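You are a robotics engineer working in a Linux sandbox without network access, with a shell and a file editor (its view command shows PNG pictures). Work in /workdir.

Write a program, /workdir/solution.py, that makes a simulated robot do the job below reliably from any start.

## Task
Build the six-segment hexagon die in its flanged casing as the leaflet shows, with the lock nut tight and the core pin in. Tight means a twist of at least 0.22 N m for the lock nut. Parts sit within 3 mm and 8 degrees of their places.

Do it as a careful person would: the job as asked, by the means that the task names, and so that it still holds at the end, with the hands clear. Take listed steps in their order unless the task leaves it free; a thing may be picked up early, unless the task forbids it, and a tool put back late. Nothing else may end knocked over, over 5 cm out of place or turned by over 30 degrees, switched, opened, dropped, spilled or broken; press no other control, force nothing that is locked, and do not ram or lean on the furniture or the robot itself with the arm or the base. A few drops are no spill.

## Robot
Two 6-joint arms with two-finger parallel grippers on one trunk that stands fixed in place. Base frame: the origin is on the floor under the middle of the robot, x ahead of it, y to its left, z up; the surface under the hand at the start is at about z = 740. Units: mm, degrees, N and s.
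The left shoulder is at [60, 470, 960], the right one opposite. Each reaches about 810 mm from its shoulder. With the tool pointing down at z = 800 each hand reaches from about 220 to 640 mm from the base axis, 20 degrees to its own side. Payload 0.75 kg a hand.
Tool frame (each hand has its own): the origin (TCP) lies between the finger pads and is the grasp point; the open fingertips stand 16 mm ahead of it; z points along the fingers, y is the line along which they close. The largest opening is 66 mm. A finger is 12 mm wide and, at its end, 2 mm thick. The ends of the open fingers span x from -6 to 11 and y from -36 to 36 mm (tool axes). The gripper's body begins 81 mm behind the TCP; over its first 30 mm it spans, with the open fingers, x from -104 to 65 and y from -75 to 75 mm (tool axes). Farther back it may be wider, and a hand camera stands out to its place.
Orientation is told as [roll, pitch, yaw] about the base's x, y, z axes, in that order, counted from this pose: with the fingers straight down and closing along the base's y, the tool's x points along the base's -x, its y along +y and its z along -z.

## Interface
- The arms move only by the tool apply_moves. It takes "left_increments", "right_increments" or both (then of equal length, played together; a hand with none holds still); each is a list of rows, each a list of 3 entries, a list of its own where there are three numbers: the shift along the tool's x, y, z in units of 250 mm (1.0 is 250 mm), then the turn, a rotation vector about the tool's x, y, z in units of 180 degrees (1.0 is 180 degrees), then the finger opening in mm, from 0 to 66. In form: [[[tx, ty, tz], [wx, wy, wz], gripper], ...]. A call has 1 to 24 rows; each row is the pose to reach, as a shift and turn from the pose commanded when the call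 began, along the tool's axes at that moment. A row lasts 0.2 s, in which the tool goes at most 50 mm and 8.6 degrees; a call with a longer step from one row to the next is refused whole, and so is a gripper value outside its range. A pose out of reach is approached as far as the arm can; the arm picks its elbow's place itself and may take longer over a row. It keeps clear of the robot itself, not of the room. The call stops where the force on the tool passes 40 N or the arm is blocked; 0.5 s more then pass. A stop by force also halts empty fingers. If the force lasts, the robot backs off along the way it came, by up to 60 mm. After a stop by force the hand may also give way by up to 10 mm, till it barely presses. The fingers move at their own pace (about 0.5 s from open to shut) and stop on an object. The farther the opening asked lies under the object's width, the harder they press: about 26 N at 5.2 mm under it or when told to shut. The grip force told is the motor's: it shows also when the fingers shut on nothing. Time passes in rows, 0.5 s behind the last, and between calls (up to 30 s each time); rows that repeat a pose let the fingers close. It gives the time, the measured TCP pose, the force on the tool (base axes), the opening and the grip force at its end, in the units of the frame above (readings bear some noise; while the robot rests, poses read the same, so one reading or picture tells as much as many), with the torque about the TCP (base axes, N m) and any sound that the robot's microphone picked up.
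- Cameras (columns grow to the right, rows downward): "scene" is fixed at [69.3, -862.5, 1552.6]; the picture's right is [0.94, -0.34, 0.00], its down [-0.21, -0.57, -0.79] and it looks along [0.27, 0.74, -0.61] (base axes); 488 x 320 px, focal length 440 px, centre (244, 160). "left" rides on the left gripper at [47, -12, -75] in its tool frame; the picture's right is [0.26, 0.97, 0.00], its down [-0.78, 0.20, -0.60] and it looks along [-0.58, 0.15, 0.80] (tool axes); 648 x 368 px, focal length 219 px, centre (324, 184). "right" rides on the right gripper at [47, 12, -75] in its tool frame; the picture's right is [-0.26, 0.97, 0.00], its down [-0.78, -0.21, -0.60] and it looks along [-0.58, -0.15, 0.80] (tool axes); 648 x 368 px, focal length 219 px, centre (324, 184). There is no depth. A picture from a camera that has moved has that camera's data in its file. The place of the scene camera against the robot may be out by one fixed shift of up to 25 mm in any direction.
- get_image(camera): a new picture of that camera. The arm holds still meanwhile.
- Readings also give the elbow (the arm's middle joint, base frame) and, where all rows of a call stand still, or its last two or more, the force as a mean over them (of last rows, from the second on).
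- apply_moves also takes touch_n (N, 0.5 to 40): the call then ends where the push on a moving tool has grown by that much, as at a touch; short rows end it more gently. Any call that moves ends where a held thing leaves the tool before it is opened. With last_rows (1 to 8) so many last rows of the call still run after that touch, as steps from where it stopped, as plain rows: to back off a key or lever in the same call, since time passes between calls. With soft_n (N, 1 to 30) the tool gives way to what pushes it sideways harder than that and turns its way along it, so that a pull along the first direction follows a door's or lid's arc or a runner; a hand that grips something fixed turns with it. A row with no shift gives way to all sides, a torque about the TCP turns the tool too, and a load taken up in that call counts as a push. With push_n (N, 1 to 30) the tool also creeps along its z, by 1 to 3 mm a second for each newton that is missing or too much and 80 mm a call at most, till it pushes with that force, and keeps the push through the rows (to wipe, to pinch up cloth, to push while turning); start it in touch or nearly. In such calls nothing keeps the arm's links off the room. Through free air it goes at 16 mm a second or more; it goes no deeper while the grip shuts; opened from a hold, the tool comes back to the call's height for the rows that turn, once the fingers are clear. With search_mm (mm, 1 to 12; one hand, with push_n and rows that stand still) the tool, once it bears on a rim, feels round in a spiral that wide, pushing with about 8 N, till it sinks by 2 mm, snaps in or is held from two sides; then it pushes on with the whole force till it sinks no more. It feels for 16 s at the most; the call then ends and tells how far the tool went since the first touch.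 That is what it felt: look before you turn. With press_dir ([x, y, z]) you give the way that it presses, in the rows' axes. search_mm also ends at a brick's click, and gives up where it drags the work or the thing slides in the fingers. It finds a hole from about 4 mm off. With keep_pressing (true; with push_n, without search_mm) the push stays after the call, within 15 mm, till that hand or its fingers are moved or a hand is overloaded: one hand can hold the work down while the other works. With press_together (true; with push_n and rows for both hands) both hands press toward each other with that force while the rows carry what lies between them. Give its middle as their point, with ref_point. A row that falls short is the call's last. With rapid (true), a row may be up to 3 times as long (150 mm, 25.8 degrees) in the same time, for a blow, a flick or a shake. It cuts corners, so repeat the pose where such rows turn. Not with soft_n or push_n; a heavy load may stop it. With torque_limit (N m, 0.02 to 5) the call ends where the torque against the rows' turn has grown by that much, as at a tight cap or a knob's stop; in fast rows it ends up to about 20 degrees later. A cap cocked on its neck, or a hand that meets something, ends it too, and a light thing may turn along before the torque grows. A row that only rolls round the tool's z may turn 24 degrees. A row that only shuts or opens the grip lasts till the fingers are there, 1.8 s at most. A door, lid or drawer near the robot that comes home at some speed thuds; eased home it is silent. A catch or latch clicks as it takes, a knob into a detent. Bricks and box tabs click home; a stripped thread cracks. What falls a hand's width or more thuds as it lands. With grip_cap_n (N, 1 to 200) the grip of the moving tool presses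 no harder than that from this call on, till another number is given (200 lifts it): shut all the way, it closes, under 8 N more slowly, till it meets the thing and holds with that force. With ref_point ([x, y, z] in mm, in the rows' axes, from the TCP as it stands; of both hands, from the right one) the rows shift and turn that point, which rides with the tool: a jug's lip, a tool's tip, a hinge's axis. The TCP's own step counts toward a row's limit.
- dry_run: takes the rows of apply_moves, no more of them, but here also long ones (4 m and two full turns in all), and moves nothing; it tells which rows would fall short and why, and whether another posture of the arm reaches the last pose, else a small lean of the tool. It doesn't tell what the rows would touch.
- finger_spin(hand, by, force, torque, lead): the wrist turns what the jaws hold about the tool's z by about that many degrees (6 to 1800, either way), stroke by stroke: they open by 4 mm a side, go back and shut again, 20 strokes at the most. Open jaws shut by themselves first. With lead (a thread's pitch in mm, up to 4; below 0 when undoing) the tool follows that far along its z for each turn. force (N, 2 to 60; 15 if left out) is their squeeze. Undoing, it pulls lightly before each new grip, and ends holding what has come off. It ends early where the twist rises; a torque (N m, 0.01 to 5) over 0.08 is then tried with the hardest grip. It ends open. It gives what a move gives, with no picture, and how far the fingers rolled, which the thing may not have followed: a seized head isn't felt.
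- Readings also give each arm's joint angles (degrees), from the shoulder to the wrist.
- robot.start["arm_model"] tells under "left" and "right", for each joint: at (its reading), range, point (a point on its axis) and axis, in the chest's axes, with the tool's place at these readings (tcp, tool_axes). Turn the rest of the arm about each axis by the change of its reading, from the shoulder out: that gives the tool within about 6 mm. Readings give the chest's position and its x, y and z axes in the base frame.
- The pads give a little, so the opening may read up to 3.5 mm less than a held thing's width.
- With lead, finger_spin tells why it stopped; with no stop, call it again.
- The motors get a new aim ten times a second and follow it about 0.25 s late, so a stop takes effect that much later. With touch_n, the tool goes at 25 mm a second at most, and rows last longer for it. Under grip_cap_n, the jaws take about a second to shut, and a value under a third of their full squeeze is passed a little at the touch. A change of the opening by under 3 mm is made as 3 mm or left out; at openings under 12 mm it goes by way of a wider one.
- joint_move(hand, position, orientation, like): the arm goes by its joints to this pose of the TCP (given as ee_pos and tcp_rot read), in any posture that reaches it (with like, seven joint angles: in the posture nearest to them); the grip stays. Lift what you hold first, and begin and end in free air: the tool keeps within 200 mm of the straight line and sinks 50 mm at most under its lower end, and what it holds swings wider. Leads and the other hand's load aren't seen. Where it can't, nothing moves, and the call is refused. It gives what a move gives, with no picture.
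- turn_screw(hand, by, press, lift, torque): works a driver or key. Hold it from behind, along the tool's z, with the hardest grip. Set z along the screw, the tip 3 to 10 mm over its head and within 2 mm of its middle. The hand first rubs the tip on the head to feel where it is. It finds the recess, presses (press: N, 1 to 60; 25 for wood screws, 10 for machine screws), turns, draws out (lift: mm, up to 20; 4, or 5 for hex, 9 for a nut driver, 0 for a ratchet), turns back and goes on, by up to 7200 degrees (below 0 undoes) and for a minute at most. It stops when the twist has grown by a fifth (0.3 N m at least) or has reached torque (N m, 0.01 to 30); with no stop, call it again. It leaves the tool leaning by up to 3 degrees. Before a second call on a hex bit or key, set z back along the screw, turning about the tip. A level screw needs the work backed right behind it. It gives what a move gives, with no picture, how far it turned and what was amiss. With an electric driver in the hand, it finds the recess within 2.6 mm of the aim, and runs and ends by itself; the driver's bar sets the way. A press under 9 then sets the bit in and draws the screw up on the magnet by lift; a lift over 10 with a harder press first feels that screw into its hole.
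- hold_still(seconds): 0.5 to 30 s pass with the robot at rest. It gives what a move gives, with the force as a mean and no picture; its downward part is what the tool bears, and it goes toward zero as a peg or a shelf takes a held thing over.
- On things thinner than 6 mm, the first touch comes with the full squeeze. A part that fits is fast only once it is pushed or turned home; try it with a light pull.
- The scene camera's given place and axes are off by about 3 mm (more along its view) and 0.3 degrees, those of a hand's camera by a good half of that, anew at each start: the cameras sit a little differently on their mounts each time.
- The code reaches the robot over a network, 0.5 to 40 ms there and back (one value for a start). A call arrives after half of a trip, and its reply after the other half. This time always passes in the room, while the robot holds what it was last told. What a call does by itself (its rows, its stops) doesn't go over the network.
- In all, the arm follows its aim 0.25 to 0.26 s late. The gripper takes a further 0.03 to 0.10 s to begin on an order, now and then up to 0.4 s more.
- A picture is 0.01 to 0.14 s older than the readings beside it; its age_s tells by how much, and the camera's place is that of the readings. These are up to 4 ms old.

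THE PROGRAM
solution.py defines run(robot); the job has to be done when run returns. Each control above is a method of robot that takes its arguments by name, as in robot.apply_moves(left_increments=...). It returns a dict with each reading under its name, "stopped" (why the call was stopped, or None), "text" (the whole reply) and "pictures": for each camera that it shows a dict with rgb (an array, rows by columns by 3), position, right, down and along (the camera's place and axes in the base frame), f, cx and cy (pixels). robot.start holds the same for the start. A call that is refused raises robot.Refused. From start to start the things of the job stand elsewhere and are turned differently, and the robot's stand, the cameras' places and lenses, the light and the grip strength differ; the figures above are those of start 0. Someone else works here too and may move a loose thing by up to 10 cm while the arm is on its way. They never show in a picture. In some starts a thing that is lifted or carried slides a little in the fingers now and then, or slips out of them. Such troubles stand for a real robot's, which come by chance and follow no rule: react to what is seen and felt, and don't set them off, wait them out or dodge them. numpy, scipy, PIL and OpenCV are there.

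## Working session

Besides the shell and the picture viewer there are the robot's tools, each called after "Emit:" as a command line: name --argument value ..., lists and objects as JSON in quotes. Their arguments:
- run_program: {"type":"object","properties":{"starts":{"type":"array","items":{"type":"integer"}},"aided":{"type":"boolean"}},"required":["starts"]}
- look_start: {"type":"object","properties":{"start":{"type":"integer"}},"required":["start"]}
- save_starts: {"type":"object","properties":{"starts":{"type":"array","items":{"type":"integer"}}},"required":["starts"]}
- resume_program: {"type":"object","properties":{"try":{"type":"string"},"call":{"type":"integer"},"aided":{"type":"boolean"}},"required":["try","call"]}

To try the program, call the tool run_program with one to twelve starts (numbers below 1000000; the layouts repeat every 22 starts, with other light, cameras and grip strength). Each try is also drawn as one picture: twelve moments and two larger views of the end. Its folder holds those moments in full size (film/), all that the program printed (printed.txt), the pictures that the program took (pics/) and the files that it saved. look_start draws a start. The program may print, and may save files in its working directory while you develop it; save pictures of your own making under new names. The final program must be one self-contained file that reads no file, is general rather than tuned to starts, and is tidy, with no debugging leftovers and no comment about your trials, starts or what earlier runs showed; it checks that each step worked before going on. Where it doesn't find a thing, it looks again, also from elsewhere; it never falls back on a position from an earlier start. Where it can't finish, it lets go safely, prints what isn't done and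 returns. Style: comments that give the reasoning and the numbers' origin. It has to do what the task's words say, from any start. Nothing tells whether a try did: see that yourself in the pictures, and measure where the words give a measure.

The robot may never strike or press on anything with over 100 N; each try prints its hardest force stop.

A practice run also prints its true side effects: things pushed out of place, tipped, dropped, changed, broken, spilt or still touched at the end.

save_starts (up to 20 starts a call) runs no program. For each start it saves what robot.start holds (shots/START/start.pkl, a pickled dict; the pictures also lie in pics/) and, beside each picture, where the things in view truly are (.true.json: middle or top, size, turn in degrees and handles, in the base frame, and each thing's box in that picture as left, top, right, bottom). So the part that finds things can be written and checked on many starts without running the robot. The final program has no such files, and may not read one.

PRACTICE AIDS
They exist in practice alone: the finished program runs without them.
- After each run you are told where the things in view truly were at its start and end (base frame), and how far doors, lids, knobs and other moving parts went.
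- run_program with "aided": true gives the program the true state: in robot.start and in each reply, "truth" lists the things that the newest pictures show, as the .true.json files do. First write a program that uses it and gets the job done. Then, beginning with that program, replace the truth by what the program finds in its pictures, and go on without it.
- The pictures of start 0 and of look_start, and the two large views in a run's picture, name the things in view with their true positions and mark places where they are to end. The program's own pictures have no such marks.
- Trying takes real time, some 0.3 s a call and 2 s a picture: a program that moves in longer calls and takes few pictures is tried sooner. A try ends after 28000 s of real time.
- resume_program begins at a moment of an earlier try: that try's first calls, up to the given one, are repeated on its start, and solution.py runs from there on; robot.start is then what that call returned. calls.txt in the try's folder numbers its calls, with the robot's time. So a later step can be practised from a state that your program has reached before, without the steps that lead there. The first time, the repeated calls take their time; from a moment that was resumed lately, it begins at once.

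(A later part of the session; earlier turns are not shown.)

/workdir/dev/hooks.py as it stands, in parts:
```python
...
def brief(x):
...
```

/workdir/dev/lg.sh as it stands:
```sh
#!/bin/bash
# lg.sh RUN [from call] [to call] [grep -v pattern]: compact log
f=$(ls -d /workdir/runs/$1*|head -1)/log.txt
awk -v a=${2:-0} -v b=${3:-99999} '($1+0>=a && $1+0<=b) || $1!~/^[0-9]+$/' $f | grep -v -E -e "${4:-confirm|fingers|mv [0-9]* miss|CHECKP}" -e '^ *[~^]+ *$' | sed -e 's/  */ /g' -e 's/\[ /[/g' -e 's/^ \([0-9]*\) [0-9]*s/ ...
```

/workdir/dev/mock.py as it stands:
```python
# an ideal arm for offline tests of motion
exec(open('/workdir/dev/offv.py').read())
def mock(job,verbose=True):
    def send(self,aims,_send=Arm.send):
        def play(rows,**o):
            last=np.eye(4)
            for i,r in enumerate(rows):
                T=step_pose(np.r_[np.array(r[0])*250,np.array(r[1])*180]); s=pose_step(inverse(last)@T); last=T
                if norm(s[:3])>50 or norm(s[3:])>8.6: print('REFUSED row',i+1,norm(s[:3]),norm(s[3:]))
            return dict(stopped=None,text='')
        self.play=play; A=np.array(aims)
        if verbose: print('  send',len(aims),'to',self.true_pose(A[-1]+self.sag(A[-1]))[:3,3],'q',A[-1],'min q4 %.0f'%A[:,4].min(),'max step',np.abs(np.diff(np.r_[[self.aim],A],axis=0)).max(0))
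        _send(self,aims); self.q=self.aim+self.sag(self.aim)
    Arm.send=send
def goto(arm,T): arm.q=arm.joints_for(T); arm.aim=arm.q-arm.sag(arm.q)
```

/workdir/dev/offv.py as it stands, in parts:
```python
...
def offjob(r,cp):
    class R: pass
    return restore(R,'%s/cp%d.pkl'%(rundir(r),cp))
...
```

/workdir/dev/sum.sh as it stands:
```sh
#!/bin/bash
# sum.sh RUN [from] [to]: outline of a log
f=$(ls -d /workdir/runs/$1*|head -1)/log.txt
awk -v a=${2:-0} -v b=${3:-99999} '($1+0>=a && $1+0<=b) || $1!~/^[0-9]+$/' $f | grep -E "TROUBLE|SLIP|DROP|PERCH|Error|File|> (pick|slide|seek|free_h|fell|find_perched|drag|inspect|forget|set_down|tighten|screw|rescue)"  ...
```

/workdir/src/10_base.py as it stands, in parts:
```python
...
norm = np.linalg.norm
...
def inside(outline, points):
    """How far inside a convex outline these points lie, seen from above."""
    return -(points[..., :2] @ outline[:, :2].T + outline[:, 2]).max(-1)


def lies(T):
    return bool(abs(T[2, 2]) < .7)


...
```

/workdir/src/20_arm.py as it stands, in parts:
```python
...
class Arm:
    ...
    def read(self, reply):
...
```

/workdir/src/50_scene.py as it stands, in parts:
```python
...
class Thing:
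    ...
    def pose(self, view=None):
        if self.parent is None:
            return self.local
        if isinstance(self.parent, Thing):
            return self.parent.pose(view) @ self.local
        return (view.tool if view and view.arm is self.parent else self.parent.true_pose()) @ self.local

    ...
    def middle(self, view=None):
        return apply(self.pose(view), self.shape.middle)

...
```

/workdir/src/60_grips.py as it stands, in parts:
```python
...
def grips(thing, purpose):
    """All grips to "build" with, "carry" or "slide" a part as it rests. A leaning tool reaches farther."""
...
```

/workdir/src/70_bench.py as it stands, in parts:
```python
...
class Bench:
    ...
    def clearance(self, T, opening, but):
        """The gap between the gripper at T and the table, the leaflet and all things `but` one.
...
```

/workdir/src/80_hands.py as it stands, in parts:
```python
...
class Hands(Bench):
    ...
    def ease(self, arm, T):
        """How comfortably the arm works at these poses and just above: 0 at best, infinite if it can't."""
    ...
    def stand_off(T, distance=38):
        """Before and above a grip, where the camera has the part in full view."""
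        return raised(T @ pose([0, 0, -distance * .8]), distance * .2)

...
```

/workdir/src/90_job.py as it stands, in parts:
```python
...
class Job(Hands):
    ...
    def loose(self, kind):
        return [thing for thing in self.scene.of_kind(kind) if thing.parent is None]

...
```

Emit:
run_program --starts '[71,72,73,74,75,76,77,78,79,80,81,82]' --aided true

```text
start 71: the program ran to its end; ended at 1035 s after 607 calls; force stops 0; side effects: none; picture: runs/032_start71/film.png
truly, at the start (base frame, mm): flanged casing middle [496.0, 108.0, 757.0], turned 79.0 degrees; hex ejector middle [624.0, -37.0, 759.0], turned 75.0 degrees; carbide segment middle [598.0, 193.0, 754.0], turned -144.0 degrees; carbide segment middle [285.0, 338.0, 754.0], turned 173.0 degrees; carbide segment middle [438.0, 259.0, 754.0], turned -152.0 degrees; carbide segment middle [362.0, 78.0, 754.0], turned -140.0 degrees; carbide segment middle [406.0, 47.0, 754.0], turned 173.0 degrees; carbide segment middle [427.0, 149.0, 754.0], turned 81.0 degrees; clamp ring middle [548.0, -6.0, 748.0], turned -27.0 degrees; core pin middle [631.0, -116.0, 779.0], turned -84.0 degrees; lock nut middle [369.0, -141.0, 755.0], turned 0.0 degrees
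truly, at the end (base frame, mm): flanged casing middle [331.0, 12.0, 757.0], turned 55.0 degrees; hex ejector middle [331.0, 12.0, 767.0], turned 116.0 degrees; carbide segment middle [344.0, 11.0, 776.0], turned -4.0 degrees; carbide segment middle [324.0, 2.0, 776.0], turned -124.0 degrees; carbide segment middle [326.0, 24.0, 776.0], turned 115.0 degrees; carbide segment middle [319.0, 14.0, 776.0], turned 175.0 degrees; carbide segment middle [337.0, 1.0, 776.0], turned -64.0 degrees; carbide segment middle [339.0, 23.0, 776.0], turned 55.0 degrees; clamp ring middle [332.0, 13.0, 782.0], turned -4.0 degrees; core pin middle [331.0, 12.0, 781.0], turned -52.0 degrees; lock nut middle [331.0, 12.0, 781.0], turned -69.0 degrees; keeper disc middle [440.0, 525.0, 748.0], turned -75.0 degrees; blue piercing punch middle [560.0, 471.0, 779.0], turned -90.0 degrees; pin block middle [627.0, -97.0, 753.0], turned -87.0 degrees; yellow hexagon punch middle [560.0, 515.0, 778.0], turned -90.0 degrees; red upsetting punch middle [560.0, 559.0, 779.0], turned -90.0 degrees
Trouble: the casing is not where it was
Trouble: the right arm's move ended early (dropped)
The die is built; the nut bore 0.39 N m.
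calls 607 real 1545 cpu 68 {'joint': (17, 12), 'apply': (485, 1218), 'get_i': (105, 114)}

start 72: the program ran to its end; ended at 1315 s after 759 calls; force stops 0; side effects: none; picture: runs/032_start72/film.png
truly, at the start (base frame, mm): flanged casing middle [518.0, 20.0, 757.0], turned -167.0 degrees; hex ejector middle [365.0, -138.0, 747.0], turned -37.0 degrees; carbide segment middle [326.0, -163.0, 754.0], turned 144.0 degrees; carbide segment middle [596.0, 5.0, 754.0], turned 25.0 degrees; carbide segment middle [440.0, 28.0, 754.0], turned -91.0 degrees; carbide segment middle [377.0, 42.0, 754.0], turned -31.0 degrees; carbide segment middle [324.0, -17.0, 754.0], turned 127.0 degrees; carbide segment middle [271.0, -88.0, 754.0], turned -128.0 degrees; clamp ring middle [382.0, -91.0, 748.0], turned -67.0 degrees; core pin middle [537.0, -162.0, 779.0], turned -53.0 degrees; lock nut middle [395.0, -209.0, 755.0], turned 95.0 degrees; pin block middle [525.0, -145.0, 753.0], turned -53.0 degrees; blue piercing punch middle [510.0, 371.0, 779.0], turned -90.0 degrees; leaflet middle [733.0, -4.0, 873.0], turned -93.0 degrees
truly, at the end (base frame, mm): flanged casing middle [320.0, 14.0, 757.0], turned 155.0 degrees; hex ejector middle [320.0, 14.0, 767.0], turned 95.0 degrees; carbide segment middle [319.0, 26.0, 776.0], turned 95.0 degrees; carbide segment middle [308.0, 19.0, 776.0], turned 155.0 degrees; carbide segment middle [321.0, 1.0, 776.0], turned -85.0 degrees; carbide segment middle [331.0, 8.0, 776.0], turned -25.0 degrees; carbide segment middle [330.0, 21.0, 776.0], turned 35.0 degrees; carbide segment middle [309.0, 7.0, 776.0], turned -145.0 degrees; clamp ring middle [320.0, 14.0, 782.0], turned 35.0 degrees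; core pin middle [320.0, 14.0, 781.0], turned -46.0 degrees; lock nut middle [320.0, 14.0, 781.0], turned 60.0 degrees; thumb nut middle [285.0, 450.0, 748.0], turned -90.0 degrees; keeper disc middle [390.0, 425.0, 748.0], turned -75.0 degrees; pin block middle [525.0, -148.0, 753.0], turned -53.0 degrees; cassette base middle [415.0, 580.0, 769.0], turned -90.0 degrees; yellow hexagon punch middle [510.0, 415.0, 778.0], turned -90.0 degrees
Trouble: the casing is not where it was
Trouble: the left arm's move ended early (dropped)
Trouble: the right arm's move ended early (dropped)
Trouble: the right arm's move ended early (stopped in row 6 (right hand): the held thing left the tool; the commanded pose is now the measured one)
The die is built; the nut bore 0.34 N m.
calls 759 real 1980 cpu 132 {'joint': (27, 19), 'apply': (600, 1517), 'get_i': (132, 141)}

start 73: the program ran to its end; ended at 1060 s after 611 calls; force stops 0; side effects: none; picture: runs/032_start73/film.png
truly, at the start (base frame, mm): flanged casing middle [455.0, -133.0, 757.0], turned -119.0 degrees; hex ejector middle [486.0, 4.0, 759.0], turned 109.0 degrees; carbide segment middle [555.0, -4.0, 754.0], turned -150.0 degrees; carbide segment middle [647.0, 92.0, 754.0], turned 164.0 degrees; carbide segment middle [293.0, 6.0, 754.0], turned -162.0 degrees; carbide segment middle [350.0, 144.0, 754.0], turned 61.0 degrees; carbide segment middle [604.0, -122.0, 754.0], turned -11.0 degrees; carbide segment middle [550.0, 36.0, 754.0], turned -136.0 degrees; clamp ring middle [393.0, 1.0, 748.0], turned -148.0 degrees; core pin middle [566.0, -267.0, 779.0], turned -81.0 degrees; lock nut middle [357.0, -234.0, 755.0], turned -99.0 degrees; pin block middle [563.0, -246.0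, 753.0], turned -81.0 degrees
truly, at the end (base frame, mm): flanged casing middle [467.0, -124.0, 757.0], turned -155.0 degrees; hex ejector middle [467.0, -124.0, 767.0], turned 85.0 degrees; carbide segment middle [457.0, -117.0, 776.0], turned 145.0 degrees; carbide segment middle [477.0, -131.0, 776.0], turned -35.0 degrees; carbide segment middle [468.0, -111.0, 776.0], turned 84.0 degrees; carbide segment middle [466.0, -137.0, 776.0], turned -96.0 degrees; carbide segment middle [478.0, -119.0, 776.0], turned 25.0 degrees; carbide segment middle [455.0, -129.0, 776.0], turned -156.0 degrees; clamp ring middle [467.0, -124.0, 782.0], turned -155.0 degrees; core pin middle [467.0, -124.0, 781.0], turned -137.0 degrees; lock nut middle [467.0, -124.0, 781.0], turned 147.0 degrees; pin block middle [562.0, -246.0, 753.0], turned -82.0 degrees; thumb nut middle [335.0, 450.0, 748.0], turned -90.0 degrees; keeper disc middle [440.0, 425.0, 748.0], turned -75.0 degrees; cassette base middle [465.0, 580.0, 769.0], turned -90.0 degrees; leaflet middle [797.0, 27.0, 873.0], turned -82.0 degrees
Trouble: the right arm's move ended early (dropped)
The die is built; the nut bore 0.36 N m.
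calls 611 real 1570 cpu 70 {'joint': (17, 12), 'apply': (485, 1252), 'get_i': (109, 121)}

start 74: the program ran to its end; ended at 921 s after 547 calls; force stops 0; side effects: none; picture: runs/032_start74/film.png
truly, at the start (base frame, mm): flanged casing middle [513.0, 59.0, 757.0], turned 161.0 degrees; hex ejector middle [332.0, -240.0, 759.0], turned 27.0 degrees; carbide segment middle [306.0, 189.0, 754.0], turned -144.0 degrees; carbide segment middle [388.0, 233.0, 754.0], turned 166.0 degrees; carbide segment middle [338.0, 29.0, 754.0], turned -75.0 degrees; carbide segment middle [431.0, -33.0, 754.0], turned -102.0 degrees; carbide segment middle [421.0, 26.0, 754.0], turned -14.0 degrees; carbide segment middle [396.0, 146.0, 754.0], turned 38.0 degrees; clamp ring middle [566.0, 193.0, 748.0], turned 107.0 degrees; core pin middle [565.0, -152.0, 779.0], turned -114.0 degrees; lock nut middle [368.0, -129.0, 755.0], turned -177.0 degrees; blue piercing punch middle [510.0, 421.0, 779.0], turned -90.0 degrees; yellow hexagon punch middle [510.0, 465.0, 778.0], turned -90.0 degrees; punch stand middle [510.0, 465.0, 752.0], turned -90.0 degrees; keeper disc middle [390.0, 475.0, 748.0], turned -75.0 degrees; red upsetting punch middle [510.0, 509.0, 779.0], turned -90.0 degrees
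truly, at the end (base frame, mm): flanged casing middle [320.0, 11.0, 757.0], turned 139.0 degrees; hex ejector middle [320.0, 11.0, 767.0], turned 138.0 degrees; carbide segment middle [310.0, 20.0, 776.0], turned 138.0 degrees; carbide segment middle [308.0, 7.0, 776.0], turned -162.0 degrees; carbide segment middle [317.0, -1.0, 776.0], turned -102.0 degrees; carbide segment middle [330.0, 3.0, 776.0], turned -42.0 degrees; carbide segment middle [332.0, 15.0, 776.0], turned 18.0 degrees; carbide segment middle [323.0, 23.0, 776.0], turned 78.0 degrees; clamp ring middle [320.0, 12.0, 782.0], turned 18.0 degrees; core pin middle [320.0, 11.0, 781.0], turned -128.0 degrees; lock nut middle [320.0, 11.0, 781.0], turned 77.0 degrees; keeper disc middle [390.0, 475.0, 748.0], turned -75.0 degrees; pin block middle [573.0, -133.0, 753.0], turned -114.0 degrees; leaflet middle [756.0, 78.0, 873.0], turned -90.0 degrees
Trouble: the left arm's move ended early (dropped)
Trouble: the fingers did not get round the segment
The die is built; the nut bore 0.33 N m.
calls 547 real 1318 cpu 48 {'joint': (16, 12), 'apply': (435, 1074), 'get_i': (96, 103)}

start 75: the program ran to its end; ended at 1018 s after 612 calls; force stops 0; side effects: none; picture: runs/032_start75/film.png
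truly, at the start (base frame, mm): flanged casing middle [323.0, 59.0, 757.0], turned 94.0 degrees; hex ejector middle [641.0, 28.0, 759.0], turned -46.0 degrees; carbide segment middle [558.0, 292.0, 754.0], turned 176.0 degrees; carbide segment middle [523.0, -160.0, 754.0], turned 18.0 degrees; carbide segment middle [430.0, -151.0, 754.0], turned 139.0 degrees; carbide segment middle [402.0, 196.0, 754.0], turned -176.0 degrees; carbide segment middle [415.0, -38.0, 754.0], turned 36.0 degrees; carbide segment middle [489.0, 124.0, 754.0], turned -101.0 degrees; clamp ring middle [364.0, -260.0, 748.0], turned 79.0 degrees; core pin middle [601.0, -202.0, 779.0], turned -106.0 degrees; lock nut middle [526.0, -29.0, 755.0], turned 43.0 degrees; blue piercing punch middle [560.0, 371.0, 779.0], turned -90.0 degrees; thumb nut middle [335.0, 450.0, 748.0], turned -90.0 degrees; pin block middle [607.0, -182.0, 753.0], turned -106.0 degrees; keeper disc middle [440.0, 425.0, 748.0], turned -75.0 degrees; punch stand middle [560.0, 415.0, 752.0], turned -90.0 degrees
truly, at the end (base frame, mm): flanged casing middle [343.0, 12.0, 757.0], turned 77.0 degrees; hex ejector middle [343.0, 12.0, 767.0], turned 17.0 degrees; carbide segment middle [340.0, -1.0, 776.0], turned -103.0 degrees; carbide segment middle [352.0, 3.0, 776.0], turned -43.0 degrees; carbide segment middle [355.0, 16.0, 776.0], turned 17.0 degrees; carbide segment middle [334.0, 21.0, 776.0], turned 137.0 degrees; carbide segment middle [346.0, 24.0, 776.0], turned 77.0 degrees; carbide segment middle [331.0, 8.0, 776.0], turned -163.0 degrees; clamp ring middle [343.0, 12.0, 782.0], turned 77.0 degrees; core pin middle [343.0, 12.0, 781.0], turned -56.0 degrees; lock nut middle [343.0, 12.0,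 781.0], turned -6.0 degrees; thumb nut middle [335.0, 450.0, 748.0], turned -90.0 degrees; keeper disc middle [440.0, 425.0, 748.0], turned -75.0 degrees; cassette base middle [465.0, 580.0, 769.0], turned -90.0 degrees; yellow hexagon punch middle [560.0, 415.0, 778.0], turned -90.0 degrees; blue piercing punch middle [560.0, 371.0, 779.0], turned -90.0 degrees
Trouble: the left arm's move ended early (dropped)
Trouble: the left arm's move ended early (dropped)
Trouble: the right arm's move ended early (stopped in row 7 (right hand): the held thing left the tool; the commanded pose is now the measured one)
Trouble: the right arm's move ended early (dropped)
The die is built; the nut bore 0.35 N m.
calls 612 real 1561 cpu 91 {'joint': (22, 17), 'apply': (479, 1175), 'get_i': (111, 122)}

start 76: the program ran to its end; ended at 882 s after 520 calls; force stops 0; side effects: none; picture: runs/032_start76/film.png
truly, at the start (base frame, mm): flanged casing middle [447.0, 75.0, 757.0], turned -90.0 degrees; hex ejector middle [587.0, 0.0, 759.0], turned 132.0 degrees; carbide segment middle [613.0, 305.0, 754.0], turned 47.0 degrees; carbide segment middle [296.0, 285.0, 754.0], turned -110.0 degrees; carbide segment middle [453.0, 304.0, 754.0], turned -131.0 degrees; carbide segment middle [552.0, -8.0, 754.0], turned 159.0 degrees; carbide segment middle [605.0, 128.0, 754.0], turned -114.0 degrees; carbide segment middle [551.0, 170.0, 754.0], turned 10.0 degrees; clamp ring middle [346.0, 106.0, 748.0], turned 77.0 degrees; core pin middle [646.0, -62.0, 779.0], turned -94.0 degrees; lock nut middle [443.0, -45.0, 755.0], turned -111.0 degrees; thumb nut middle [335.0, 550.0, 748.0], turned -90.0 degrees; blue piercing punch middle [560.0, 471.0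, 779.0], turned -90.0 degrees; keeper disc middle [440.0, 525.0, 748.0], turned -75.0 degrees; yellow hexagon punch middle [560.0, 515.0, 778.0], turned -90.0 degrees; punch stand middle [560.0, 515.0, 752.0], turned -90.0 degrees
truly, at the end (base frame, mm): flanged casing middle [340.0, 13.0, 757.0], turned -110.0 degrees; hex ejector middle [340.0, 13.0, 767.0], turned -170.0 degrees; carbide segment middle [348.0, 3.0, 776.0], turned -50.0 degrees; carbide segment middle [336.0, 1.0, 776.0], turned -110.0 degrees; carbide segment middle [328.0, 10.0, 776.0], turned -170.0 degrees; carbide segment middle [332.0, 22.0, 776.0], turned 130.0 degrees; carbide segment middle [345.0, 24.0, 776.0], turned 70.0 degrees; carbide segment middle [353.0, 15.0, 776.0], turned 10.0 degrees; clamp ring middle [340.0, 13.0, 782.0], turned 71.0 degrees; core pin middle [340.0, 13.0, 781.0], turned -51.0 degrees; lock nut middle [340.0, 13.0, 781.0], turned -66.0 degrees; thumb nut middle [335.0, 550.0, 748.0], turned -90.0 degrees; keeper disc middle [440.0, 525.0, 748.0], turned -75.0 degrees; blue piercing punch middle [560.0, 471.0, 779.0], turned -90.0 degrees; pin block middle [646.0, -42.0, 753.0], turned -95.0 degrees; yellow hexagon punch middle [560.0, 515.0, 778.0], turned -90.0 degrees
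The die is built; the nut bore 0.33 N m.
calls 520 real 1358 cpu 72 {'joint': (14, 11), 'apply': (412, 1038), 'get_i': (94, 107)}

start 77: the program ran to its end; ended at 1023 s after 609 calls; force stops 0; side effects: none; picture: runs/032_start77/film.png
truly, at the start (base frame, mm): flanged casing middle [394.0, 50.0, 757.0], turned 128.0 degrees; hex ejector middle [297.0, 41.0, 759.0], turned -173.0 degrees; carbide segment middle [582.0, -94.0, 754.0], turned 146.0 degrees; carbide segment middle [352.0, 252.0, 754.0], turned -17.0 degrees; carbide segment middle [527.0, 181.0, 754.0], turned -130.0 degrees; carbide segment middle [386.0, -80.0, 754.0], turned -137.0 degrees; carbide segment middle [306.0, -3.0, 754.0], turned 80.0 degrees; carbide segment middle [338.0, -52.0, 754.0], turned -52.0 degrees; clamp ring middle [274.0, -151.0, 748.0], turned 30.0 degrees; core pin middle [519.0, -128.0, 779.0], turned -70.0 degrees; lock nut middle [420.0, -171.0, 755.0], turned 90.0 degrees; blue piercing punch middle [510.0, 371.0, 779.0], turned -90.0 degrees; pin block middle [512.0, -109.0, 753.0], turned -70.0 degrees; keeper disc middle [390.0, 425.0, 748.0], turned -75.0 degrees; yellow hexagon punch middle [510.0, 415.0, 778.0], turned -90.0 degrees; thumb nut middle [285.0, 450.0, 748.0], turned -90.0 degrees
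truly, at the end (base frame, mm): flanged casing middle [314.0, 15.0, 757.0], turned 104.0 degrees; hex ejector middle [313.0, 15.0, 767.0], turned -136.0 degrees; carbide segment middle [326.0, 11.0, 776.0], turned -16.0 degrees; carbide segment middle [317.0, 2.0, 776.0], turned -76.0 degrees; carbide segment middle [301.0, 18.0, 776.0], turned 164.0 degrees; carbide segment middle [323.0, 23.0, 776.0], turned 44.0 degrees; carbide segment middle [310.0, 27.0, 776.0], turned 104.0 degrees; core pin middle [314.0, 15.0, 781.0], turned -129.0 degrees; lock nut middle [314.0, 15.0, 781.0], turned 47.0 degrees; pin block middle [510.0, -110.0, 753.0], turned -71.0 degrees; leaflet middle [728.0, 51.0, 873.0], turned -94.0 degrees; blue piercing punch middle [510.0, 371.0, 779.0], turned -90.0 degrees
Trouble: the left arm's move ended early (dropped)
Trouble: the left arm's move ended early (dropped)
Trouble: the right arm's move ended early (dropped)
Trouble: the left arm's move ended early (dropped)
The die is built; the nut bore 0.29 N m.
calls 609 real 1488 cpu 72 {'joint': (22, 17), 'apply': (473, 1156), 'get_i': (114, 125)}

start 78: the program ran to its end; ended at 1283 s after 757 calls; force stops 0; side effects: none; picture: runs/032_start78/film.png
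truly, at the start (base frame, mm): flanged casing middle [476.0, 84.0, 757.0], turned 105.0 degrees; hex ejector middle [306.0, -341.0, 759.0], turned -75.0 degrees; carbide segment middle [608.0, -94.0, 754.0], turned 86.0 degrees; carbide segment middle [505.0, -30.0, 754.0], turned -38.0 degrees; carbide segment middle [296.0, 92.0, 754.0], turned -151.0 degrees; carbide segment middle [443.0, -147.0, 754.0], turned 29.0 degrees; carbide segment middle [580.0, -39.0, 754.0], turned -128.0 degrees; carbide segment middle [397.0, -9.0, 754.0], turned -178.0 degrees; clamp ring middle [422.0, -248.0, 748.0], turned 23.0 degrees; core pin middle [573.0, -320.0, 779.0], turned -79.0 degrees; lock nut middle [363.0, -108.0, 755.0], turned -126.0 degrees; blue piercing punch middle [560.0, 271.0, 779.0], turned -90.0 degrees; thumb nut middle [335.0, 350.0, 748.0], turned -90.0 degrees; keeper disc middle [440.0, 325.0, 748.0], turned -75.0 degrees; yellow hexagon punch middle [560.0, 315.0, 778.0], turned -90.0 degrees; punch stand middle [560.0, 315.0, 752.0], turned -90.0 degrees
truly, at the end (base frame, mm): flanged casing middle [336.0, 4.0, 757.0], turned 71.0 degrees; hex ejector middle [336.0, 4.0, 767.0], turned -49.0 degrees; carbide segment middle [348.0, 6.0, 776.0], turned 11.0 degrees; carbide segment middle [344.0, -6.0, 776.0], turned -49.0 degrees; carbide segment middle [327.0, 13.0, 776.0], turned 130.0 degrees; carbide segment middle [332.0, -8.0, 776.0], turned -109.0 degrees; carbide segment middle [340.0, 16.0, 776.0], turned 71.0 degrees; carbide segment middle [323.0, 1.0, 776.0], turned -170.0 degrees; core pin middle [527.0, -313.0, 745.0], turned 49.0 degrees; lock nut middle [336.0, 4.0, 781.0], turned -44.0 degrees; pin block middle [568.0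, -300.0, 753.0], turned -81.0 degrees; thumb nut middle [335.0, 350.0, 748.0], turned -90.0 degrees; cassette base middle [465.0, 480.0, 769.0], turned -90.0 degrees; keeper disc middle [440.0, 325.0, 748.0], turned -75.0 degrees; leaflet middle [780.0, -142.0, 873.0], turned -79.0 degrees; red upsetting punch middle [560.0, 359.0, 779.0], turned -90.0 degrees
Trouble: the right arm's move ended early (dropped)
Trouble: the right arm's move ended early (dropped)
Trouble: the right arm's move ended early (dropped)
Trouble: the right arm's move ended early (dropped)
Trouble: no way to take hold of the pin
Trouble: no way to take hold of the pin
Trouble: no way to take hold of the pin
Trouble: no way to take hold of the pin
Trouble: no way to take hold of the pin
Trouble: no way to take hold of the pin
Not done: pin
calls 757 real 1748 cpu 73 {'joint': (22, 16), 'apply': (593, 1485), 'get_i': (142, 145)}

start 79: the program ran to its end; ended at 1000 s after 594 calls; force stops 0; side effects: none; picture: runs/032_start79/film.png
truly, at the start (base frame, mm): flanged casing middle [376.0, -107.0, 757.0], turned 31.0 degrees; hex ejector middle [343.0, 50.0, 759.0], turned -62.0 degrees; carbide segment middle [467.0, -48.0, 754.0], turned -179.0 degrees; carbide segment middle [317.0, -197.0, 754.0], turned 94.0 degrees; carbide segment middle [339.0, 133.0, 754.0], turned 113.0 degrees; carbide segment middle [422.0, 79.0, 754.0], turned 97.0 degrees; carbide segment middle [565.0, -210.0, 754.0], turned -16.0 degrees; carbide segment middle [266.0, 49.0, 754.0], turned 83.0 degrees; clamp ring middle [419.0, -296.0, 748.0], turned 64.0 degrees; core pin middle [497.0, -279.0, 779.0], turned -95.0 degrees; lock nut middle [570.0, -82.0, 755.0], turned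 84.0 degrees; pin block middle [499.0, -258.0, 753.0], turned -95.0 degrees; blue piercing punch middle [510.0, 321.0, 779.0], turned -90.0 degrees; keeper disc middle [390.0, 375.0, 748.0], turned -75.0 degrees; leaflet middle [722.0, 3.0, 873.0], turned -88.0 degrees; thumb nut middle [285.0, 400.0, 748.0], turned -90.0 degrees
truly, at the end (base frame, mm): flanged casing middle [322.0, 13.0, 757.0], turned 8.0 degrees; hex ejector middle [323.0, 13.0, 767.0], turned -171.0 degrees; carbide segment middle [310.0, 11.0, 776.0], turned -170.0 degrees; carbide segment middle [327.0, 25.0, 776.0], turned 69.0 degrees; carbide segment middle [318.0, 1.0, 776.0], turned -111.0 degrees; carbide segment middle [331.0, 3.0, 776.0], turned -51.0 degrees; carbide segment middle [335.0, 15.0, 776.0], turned 9.0 degrees; carbide segment middle [315.0, 23.0, 776.0], turned 130.0 degrees; core pin middle [323.0, 13.0, 781.0], turned -65.0 degrees; lock nut middle [322.0, 13.0, 781.0], turned 51.0 degrees; thumb nut middle [285.0, 400.0, 748.0], turned -90.0 degrees; keeper disc middle [390.0, 375.0, 748.0], turned -75.0 degrees; cassette base middle [415.0, 530.0, 769.0], turned -90.0 degrees; red upsetting punch middle [510.0, 409.0, 779.0], turned -90.0 degrees; yellow hexagon punch middle [510.0, 365.0, 778.0], turned -90.0 degrees; blue piercing punch middle [510.0, 321.0, 779.0], turned -90.0 degrees
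Trouble: the right arm's move ended early (dropped)
Trouble: the left arm's move ended early (dropped)
Trouble: the left arm's move ended early (dropped)
The die is built; the nut bore 0.31 N m.
calls 594 real 1510 cpu 65 {'joint': (21, 19), 'apply': (470, 1223), 'get_i': (103, 109)}

start 80: the program ran to its end; ended at 1722 s after 993 calls; force stops 0; side effects: none; picture: runs/032_start80/film.png
truly, at the start (base frame, mm): flanged casing middle [392.0, -17.0, 757.0], turned -106.0 degrees; hex ejector middle [579.0, 118.0, 759.0], turned -124.0 degrees; carbide segment middle [423.0, 141.0, 754.0], turned -93.0 degrees; carbide segment middle [382.0, 305.0, 754.0], turned -94.0 degrees; carbide segment middle [366.0, 173.0, 754.0], turned -121.0 degrees; carbide segment middle [511.0, 80.0, 754.0], turned -78.0 degrees; carbide segment middle [281.0, 131.0, 754.0], turned 161.0 degrees; carbide segment middle [569.0, 65.0, 754.0], turned 53.0 degrees; clamp ring middle [285.0, 55.0, 748.0], turned 61.0 degrees; core pin middle [593.0, -55.0, 779.0], turned -94.0 degrees; lock nut middle [418.0, -137.0, 755.0], turned 112.0 degrees; pin block middle [594.0, -34.0, 753.0], turned -94.0 degrees; keeper disc middle [390.0, 475.0, 748.0], turned -75.0 degrees; thumb nut middle [285.0, 500.0, 748.0], turned -90.0 degrees; punch stand middle [510.0, 465.0, 752.0], turned -90.0 degrees; red upsetting punch middle [510.0, 509.0, 779.0], turned -90.0 degrees
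truly, at the end (base frame, mm): flanged casing middle [282.0, -14.0, 757.0], turned -127.0 degrees; hex ejector middle [282.0, -14.0, 767.0], turned 173.0 degrees; carbide segment middle [274.0, -24.0, 776.0], turned -127.0 degrees; carbide segment middle [269.0, -12.0, 776.0], turned 173.0 degrees; carbide segment middle [277.0, -2.0, 776.0], turned 113.0 degrees; carbide segment middle [289.0, -4.0, 776.0], turned 53.0 degrees; carbide segment middle [294.0, -15.0, 776.0], turned -7.0 degrees; carbide segment middle [287.0, -26.0, 776.0], turned -67.0 degrees; clamp ring middle [282.0, -14.0, 782.0], turned 173.0 degrees; lock nut middle [282.0, -14.0, 781.0], turned 36.0 degrees; thumb nut middle [285.0, 500.0, 748.0], turned -90.0 degrees; keeper disc middle [390.0, 475.0, 748.0], turned -75.0 degrees; blue piercing punch middle [510.0, 421.0, 779.0], turned -90.0 degrees; yellow hexagon punch middle [510.0, 465.0, 778.0], turned -90.0 degrees; red upsetting punch middle [510.0, 509.0, 779.0], turned -90.0 degrees; punch stand middle [510.0, 465.0, 752.0], turned -90.0 degrees
Trouble: the left arm's move ended early (dropped)
Trouble: the left arm's move ended early (dropped)
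Trouble: the left arm's move ended early (dropped)
Trouble: the right arm's move ended early (stopped in row 4 (right hand): the held thing left the tool; the commanded pose is now the measured one)
Trouble: the right arm's move ended early (stopped in row 4 (right hand): the held thing left the tool; the commanded pose is now the measured one)
Trouble: the right arm's move ended early (stopped in row 3 (right hand): the held thing left the tool; the commanded pose is now the measured one)
Trouble: the left arm's move ended early (dropped)
The die is built; the nut bore 0.29 N m.
calls 993 real 2356 cpu 186 {'joint': (40, 32), 'apply': (790, 1809), 'get_i': (163, 175)}

start 81: the program ran to its end; ended at 734 s after 438 calls; force stops 0; side effects: none; picture: runs/032_start81/film.png
truly, at the start (base frame, mm): flanged casing middle [520.0, 161.0, 757.0], turned -122.0 degrees; hex ejector middle [396.0, -159.0, 759.0], turned 54.0 degrees; carbide segment middle [454.0, 68.0, 754.0], turned 73.0 degrees; carbide segment middle [424.0, 115.0, 754.0], turned -82.0 degrees; carbide segment middle [374.0, -20.0, 754.0], turned -29.0 degrees; carbide segment middle [406.0, 456.0, 754.0], turned 21.0 degrees; carbide segment middle [287.0, 189.0, 754.0], turned -142.0 degrees; carbide segment middle [338.0, 116.0, 754.0], turned -155.0 degrees; clamp ring middle [262.0, -52.0, 748.0], turned -33.0 degrees; core pin middle [526.0, -38.0, 779.0], turned -112.0 degrees; lock nut middle [354.0, -87.0, 755.0], turned -62.0 degrees; pin block middle [534.0, -19.0, 753.0], turned -112.0 degrees; blue piercing punch middle [510.0, 521.0, 779.0], turned -90.0 degrees
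truly, at the end (base frame, mm): flanged casing middle [520.0, 161.0, 757.0], turned -122.0 degrees; hex ejector middle [521.0, 161.0, 767.0], turned 58.0 degrees; carbide segment middle [514.0, 173.0, 776.0], turned 118.0 degrees; carbide segment middle [508.0, 162.0, 776.0], turned 179.0 degrees; carbide segment middle [527.0, 172.0, 776.0], turned 58.0 degrees; carbide segment middle [389.0, 470.0, 746.0], turned 52.0 degrees; carbide segment middle [526.0, 150.0, 776.0], turned -62.0 degrees; carbide segment middle [513.0, 151.0, 776.0], turned -122.0 degrees; clamp ring middle [262.0, -52.0, 748.0], turned -33.0 degrees; core pin middle [526.0, -38.0, 779.0], turned -112.0 degrees; lock nut middle [354.0, -87.0, 755.0], turned -62.0 degrees; leaflet middle [745.0, 128.0, 873.0], turned -83.0 degrees; pin block middle [534.0, -19.0, 753.0], turned -112.0 degrees; blue piercing punch middle [510.0, 521.0, 779.0], turned -90.0 degrees; yellow hexagon punch middle [510.0, 565.0, 778.0], turned -90.0 degrees; punch stand middle [510.0, 565.0, 752.0], turned -90.0 degrees
Trouble: the right arm's move ended early (stopped in row 7 (right hand): the held thing left the tool; the commanded pose is now the measured one)
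Trouble: the left arm's move ended early (dropped)
Trouble: the left arm's move ended early (dropped)
Trouble: the left arm's move ended early (stopped in row 7 (left hand): the held thing left the tool; the commanded pose is now the measured one)
Trouble: no way to take hold of the segment
Trouble: no way to take hold of the segment
Trouble: no way to take hold of the segment
Trouble: no way to take hold of the segment
Trouble: no way to take hold of the segment
Trouble: no way to take hold of the segment
Not done: segment, ring, nut, tight nut, pin
calls 438 real 1092 cpu 83 {'joint': (15, 13), 'apply': (336, 787), 'get_i': (87, 96)}

start 82: the program ran to its end; ended at 1186 s after 685 calls; force stops 0; side effects: none; picture: runs/032_start82/film.png
truly, at the start (base frame, mm): flanged casing middle [429.0, 288.0, 757.0], turned 163.0 degrees; hex ejector middle [587.0, 121.0, 759.0], turned -18.0 degrees; carbide segment middle [381.0, -66.0, 754.0], turned 173.0 degrees; carbide segment middle [475.0, 87.0, 754.0], turned 135.0 degrees; carbide segment middle [560.0, 216.0, 754.0], turned 35.0 degrees; carbide segment middle [386.0, 177.0, 754.0], turned 69.0 degrees; carbide segment middle [637.0, 215.0, 754.0], turned 111.0 degrees; carbide segment middle [472.0, 127.0, 754.0], turned 39.0 degrees; clamp ring middle [361.0, -176.0, 748.0], turned -162.0 degrees; core pin middle [472.0, -86.0, 779.0], turned -109.0 degrees; lock nut middle [577.0, 25.0, 755.0], turned -75.0 degrees; pin block middle [479.0, -66.0, 753.0], turned -109.0 degrees; blue piercing punch middle [610.0, 421.0, 779.0], turned -90.0 degrees; keeper disc middle [490.0, 475.0, 748.0], turned -75.0 degrees; thumb nut middle [385.0, 500.0, 748.0], turned -90.0 degrees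; yellow hexagon punch middle [610.0, 465.0, 778.0], turned -90.0 degrees
truly, at the end (base frame, mm): flanged casing middle [431.0, 287.0, 757.0], turned 150.0 degrees; hex ejector middle [431.0, 287.0, 767.0], turned 29.0 degrees; carbide segment middle [420.0, 294.0, 776.0], turned 149.0 degrees; carbide segment middle [430.0, 274.0, 776.0], turned -91.0 degrees; carbide segment middle [441.0, 281.0, 776.0], turned -32.0 degrees; carbide segment middle [431.0, 300.0, 776.0], turned 89.0 degrees; carbide segment middle [442.0, 293.0, 776.0], turned 29.0 degrees; core pin middle [431.0, 287.0, 781.0], turned 132.0 degrees; lock nut middle [431.0, 287.0, 781.0], turned -74.0 degrees; blue piercing punch middle [610.0, 421.0, 779.0], turned -90.0 degrees; keeper disc middle [490.0, 475.0, 748.0], turned -75.0 degrees; thumb nut middle [385.0, 500.0, 748.0], turned -90.0 degrees; yellow hexagon punch middle [610.0, 465.0, 778.0], turned -90.0 degrees; punch stand middle [610.0, 465.0, 752.0], turned -90.0 degrees; red upsetting punch middle [610.0, 509.0, 779.0], turned -90.0 degrees; cassette base middle [515.0, 630.0, 769.0], turned -90.0 degrees
Trouble: the left arm's move ended early (dropped)
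Trouble: the left arm's move ended early (dropped)
Trouble: the left arm's move ended early (dropped)
Trouble: the left arm's move ended early (dropped)
The die is built; the nut bore 0.34 N m.
calls 685 real 1728 cpu 150 {'joint': (22, 17), 'apply': (537, 1306), 'get_i': (126, 131)}
```

```bash
cd /workdir && dev/sum.sh 032_start81 330 440 | grep -v inspect | head -24; echo; dev/sum.sh 032_start78 690 760 | grep -v inspect | head -12; echo;  dev/sum.sh 032_start80 | grep -v inspect | grep -E "SLIP|DROP|pin" | head -30; ls runs/032_start81/cp*.pkl runs/032_start78/cp7*.pkl | tail -22 | sed 's/.*\/cp//' | tr '\n' ' '
```

```text
337 SLIP at (array([373.3, -24.9, 779]), 'segment') [371.1, -22.2, 794] [267.5, -426.9, 998]
338 TROUBLE the left arm's move ended early (stopped in row 7 (left hand): the held thing left the t
338 > forget segment@[371 -21 777]
340 > seek segment [371 -21 740]
357 > pick left segment@[375 4 746] ( 90 w 27)
368 > set_down left [297 137 749] y37
380 > pick left segment@[301 124 746] ( 60 w 21)
392 > set_down left [324 112 740] y20
401 > pick left segment@[322 110 754] ( 0 w 12)
436 > drag segment@[389 474 746] 
436 TROUBLE no way to take hold of the segment
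436 > drag segment@[389 474 746] 
436 TROUBLE no way to take hold of the segment
436 > drag segment@[389 474 746] 
436 TROUBLE no way to take hold of the segment
436 > drag segment@[389 474 746] 
436 TROUBLE no way to take hold of the segment
436 > drag segment@[389 474 746] 
436 TROUBLE no way to take hold of the segment
436 > drag segment@[389 474 746] 
436 TROUBLE no way to take hold of the segment

707 > tighten right nut@[331 3 780]
718 > pick right pin@[574 -320 779] ( 0 w 12)
733 DROP pin@[521 -249 844] casing [332 6 757] open 0.0
734 TROUBLE the right arm's move ended early (dropped)
734 > forget pin@[521 -249 844]
736 > seek pin [521 -249 740]
755 > drag pin@[528 -312 744] 
755 TROUBLE no way to take hold of the pin
755 > drag pin@[528 -312 744] 
755 TROUBLE no way to take hold of the pin
755 > drag pin@[528 -312 744] 
755 TROUBLE no way to take hold of the pin

137 DROP segment@[305 69 814] casing [281 -17 757] open 0.0
337 DROP segment@[324 -14 819] casing [281 -18 757] open 0.0
490 DROP segment@[296 -33 820] casing [281 -19 757] open 0.0
574 SLIP at [265.8, 422.3, 994] [339.0, -56.5, 755]
587 SLIP at [266.2, 422.2, 994] [334.8, -64.0, 764]
603 SLIP at [266.3, 422.1, 994] [331.8, -88.6, 756]
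730 DROP ring@[278 -19 815] casing [281 -18 757] open 0.0
961 > pick right pin@[600 -47 779] ( 35 w 12)
718.pkl 755.pkl 79.pkl 102.pkl 132.pkl 164.pkl 194.pkl 223.pkl 258.pkl 294.pkl 324.pkl 357.pkl 380.pkl 401.pkl 434.pkl 436.pkl 57.pkl 81.pkl 
```

```bash
cd /workdir && cat > dev/why.py <<'E'
# why.py run cp kind: which grips there are on the lying part
exec(open('/workdir/dev/mock.py').read())
job=offjob(sys.argv[1],int(sys.argv[2])); t=[t for t in job.loose(sys.argv[3]) if lies(t.local) or t.awry][0]
print([brief(x) for x in job.scene.things if x.parent is None and norm(x.middle()-t.middle())<130],'axis',t.pose()[:3,2],'x',t.pose()[:3,0],'in mat %.0f'%inside(job.mat,t.middle()))
R=[]
for g in grips(t,'slide'):
    T=t.pose()@g.tool
    for a in job.arms:
        e=max(job.ease(a,T),job.ease(a,job.stand_off(T)))
        if e<np.inf: R.append((job.clearance(T,g.opening,t),a.name,'w%.0f'%g.width,T[:3,3],T[:3,2],'ease %.1f'%e))
for r in sorted(R,key=lambda r:-r[0])[:5]: print('%.1f'%r[0],*r[1:])
E
export OMP_NUM_THREADS=1; python3 dev/why.py 032_start81 436 segment; python3 dev/why.py 032_start78 755 pin; grep -m1 " things" runs/032_start81/log.txt | cut -c1-400; dev/lg.sh 032_start81 432 436 | head -8;  dev/lg.sh 032_start80 555 612 'confirm|CHECKP|inspect|mv [0-9]* miss' | cut -c1-130 | head -44
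```

```text
['segment@[ 389.2  474.1  746.2]'] axis [ 0.8 -0.6 -0.0] x [ 0.5  0.7  0.5] in mat -62
-4.6 left w16 [ 387.4  477.6  759.4] [ 0.0  0.0 -1.0] ease 0.8
-4.6 left w16 [ 393.0  473.3  759.4] [ 0.0  0.0 -1.0] ease 0.0
-4.6 left w27 [ 391.3  476.9  759.4] [ 0.0  0.0 -1.0] ease 0.0
-4.6 left w27 [ 387.0  471.3  759.4] [ 0.0  0.0 -1.0] ease 0.7
-6.1 left w16 [ 388.3  476.9  760.1] [-0.1  0.1 -1.0] ease 0.9
['block@[ 570.5 -299.2  753.0]', 'pin@[ 528.4 -312.9  744.9]'] axis [-0.3  0.9  0.1] x [-0.0  0.1 -1.0] in mat 83
-1.1 right w6 [ 538.9 -341.0  761.2] [-0.2  0.5 -0.9] ease 0.6
-2.5 right w12 [ 515.6 -278.8  753.6] [ 0.3 -0.7 -0.6] ease 0.0
-2.5 right w6 [ 533.8 -327.5  753.6] [ 0.3 -0.7 -0.6] ease 0.0
-2.5 right w6 [ 528.9 -314.4  753.6] [ 0.3 -0.7 -0.6] ease 0.0
-2.5 right w6 [ 523.3 -299.4  753.6] [ 0.3 -0.7 -0.6] ease 0.0
  57   91s  things nut@[351.9 -90.2 755.0] segment@[454.5  67.0 754.0] segment@[337.1 116.8 754.0] segment@[423.9 115.9 754.0] segment@[284.7 190.9 754.0] segment@[372.9 -22.0 754.0] casing@[522.1 161.9 757.0] ring@[259.2 -54.0 748.0] pin@[526.2 -40.6 778.9] ejector@[ 394.4 -162.8  759.0] segment@[408.4 464.3 754.0] block@[534.3 -20.9 752.9]
433 mv 15 c miss [-1.3 1.2 -4.9 0.3 0.2 -0.0] F [0.1 -0.9 3.2]
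434 mv 20 c miss [0.7 -0.7 1.8 -0.1 -0.2 0.1] F [0.2 -0.5 -0.8]
434 < feel -0.09 
436 > build segment
436 > shift (segment@[389.2 474.1 746.2])
436 > drag segment@[389.2 474.1 746.2] 
436 < drag False 
436 TROUBLE no way to take hold of the segment
555 fingers 0 -> 0.0 22.1
556 mv 16 c miss [-1.2 1.5 -0.5 0.2 0.1 -0.1] F [1.1 -2.0 0.0]
558 mv 14 c miss [-0.5 0.3 -5.3 0.2 0.0 -0.1] F [-2.2 4.2 1.1]
559 mv 20 c miss [-0.5 1.3 -1.0 -0.0 0.1 0.0] F [1.5 -2.5 -0.2]
559 < feel 0.35 
560 fingers 16 -> 16.0 0.1
561 > build segment
561 > shift (segment@[324.5 -33.9 746.0])
561 > drag segment@[324.5 -33.9 746.0] 
561 > slide right segment@[324.5 -33.9 746.0] grip(lean 70 w 20) [334.0 -93.0 746.0] y130
566 fingers 32 -> 31.7 0.1
567 adj v98 tool [0.4 0.4 -0.3 -0.0 -0.1 0.1] cas 0.54 d0.2 seg 0.66 d0.2
567 truth 
569 adj v99 tool [0.1 0.3 -0.5 0.0 -0.0 0.0] rin 0.80 d0.0 cas 0.54 d0.1 seg 0.67 d0.1
569 truth 
571 mv 15 c miss [0.0 -1.2 0.5 -0.0 0.0 -0.0] F [-0.6 -0.7 -0.3]
573 fingers 16 -> 17.8 11.2
574 SLIP at [265.8, 422.3, 994.5] [339.0, -56.5, 755.7]
574 !! apply_moves right joints allow a turn about the tool's z of: [130.0, -210.0] | stopped in row 4 (right hand): the held thin
576 fingers 32 -> 32.0 0.1
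576 TROUBLE the right arm's move ended early (stopped in row 4 (right hand): the held thing left the tool; the commanded pose is n
576 TROUBLE the right arm's move ended early (stopped in row 4 (right hand): the held thing left the tool; the commanded pose is n
576 TROUBLE the right arm's move ended early (stopped in row 4 (right hand): the held thing left the tool; the commanded pose is n
576 TROUBLE the right arm's move ended early (stopped in row 4 (right hand): the held thing left the tool; the commanded pose is n
576 > build segment
576 > shift (segment@[332.8 -46.7 746.0])
576 > drag segment@[332.8 -46.7 746.0] 
576 > slide right segment@[332.8 -46.7 746.0] grip(lean 75 w 20) [298.0 -165.0 746.0] y4
580 fingers 32 -> 32.0 0.1
581 adj v100 tool [-0.2 0.4 0.1 -0.0 -0.1 -0.0] cas 0.65 d0.1 seg 0.70 d4.1
581 truth 
583 adj v101 tool [0.2 0.0 -0.0 -0.1 -0.0 -0.0] cas 0.58 d0.0 seg 0.54 d0.1
583 truth 
585 mv 14 c miss [-0.0 0.2 0.5 -0.1 0.2 0.1] F [1.1 1.3 -0.8]
586 fingers 16 -> 17.1 5.8
587 SLIP at [266.2, 422.2, 994.7] [334.8, -64.0, 764.4]
587 !! apply_moves right joints allow a turn about the tool's z of: [130.0, -220.0] | stopped in row 4 (right hand): the held thin
589 fingers 32 -> 32.4 0.0
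589 TROUBLE the right arm's move ended early (stopped in row 4 (right hand): the held thing left the tool; the commanded pose is n
589 TROUBLE the right arm's move ended early (stopped in row 4 (right hand): the held thing left the tool; the commanded pose is n
589 TROUBLE the right arm's move ended early (stopped in row 4 (right hand): the held thing left the tool; the commanded pose is n
589 TROUBLE the right arm's move ended early (stopped in row 4 (right hand): the held thing left the tool; the commanded pose is n
589 > build segment
589 > shift (segment@[327.7 -53.4 746.0])
```

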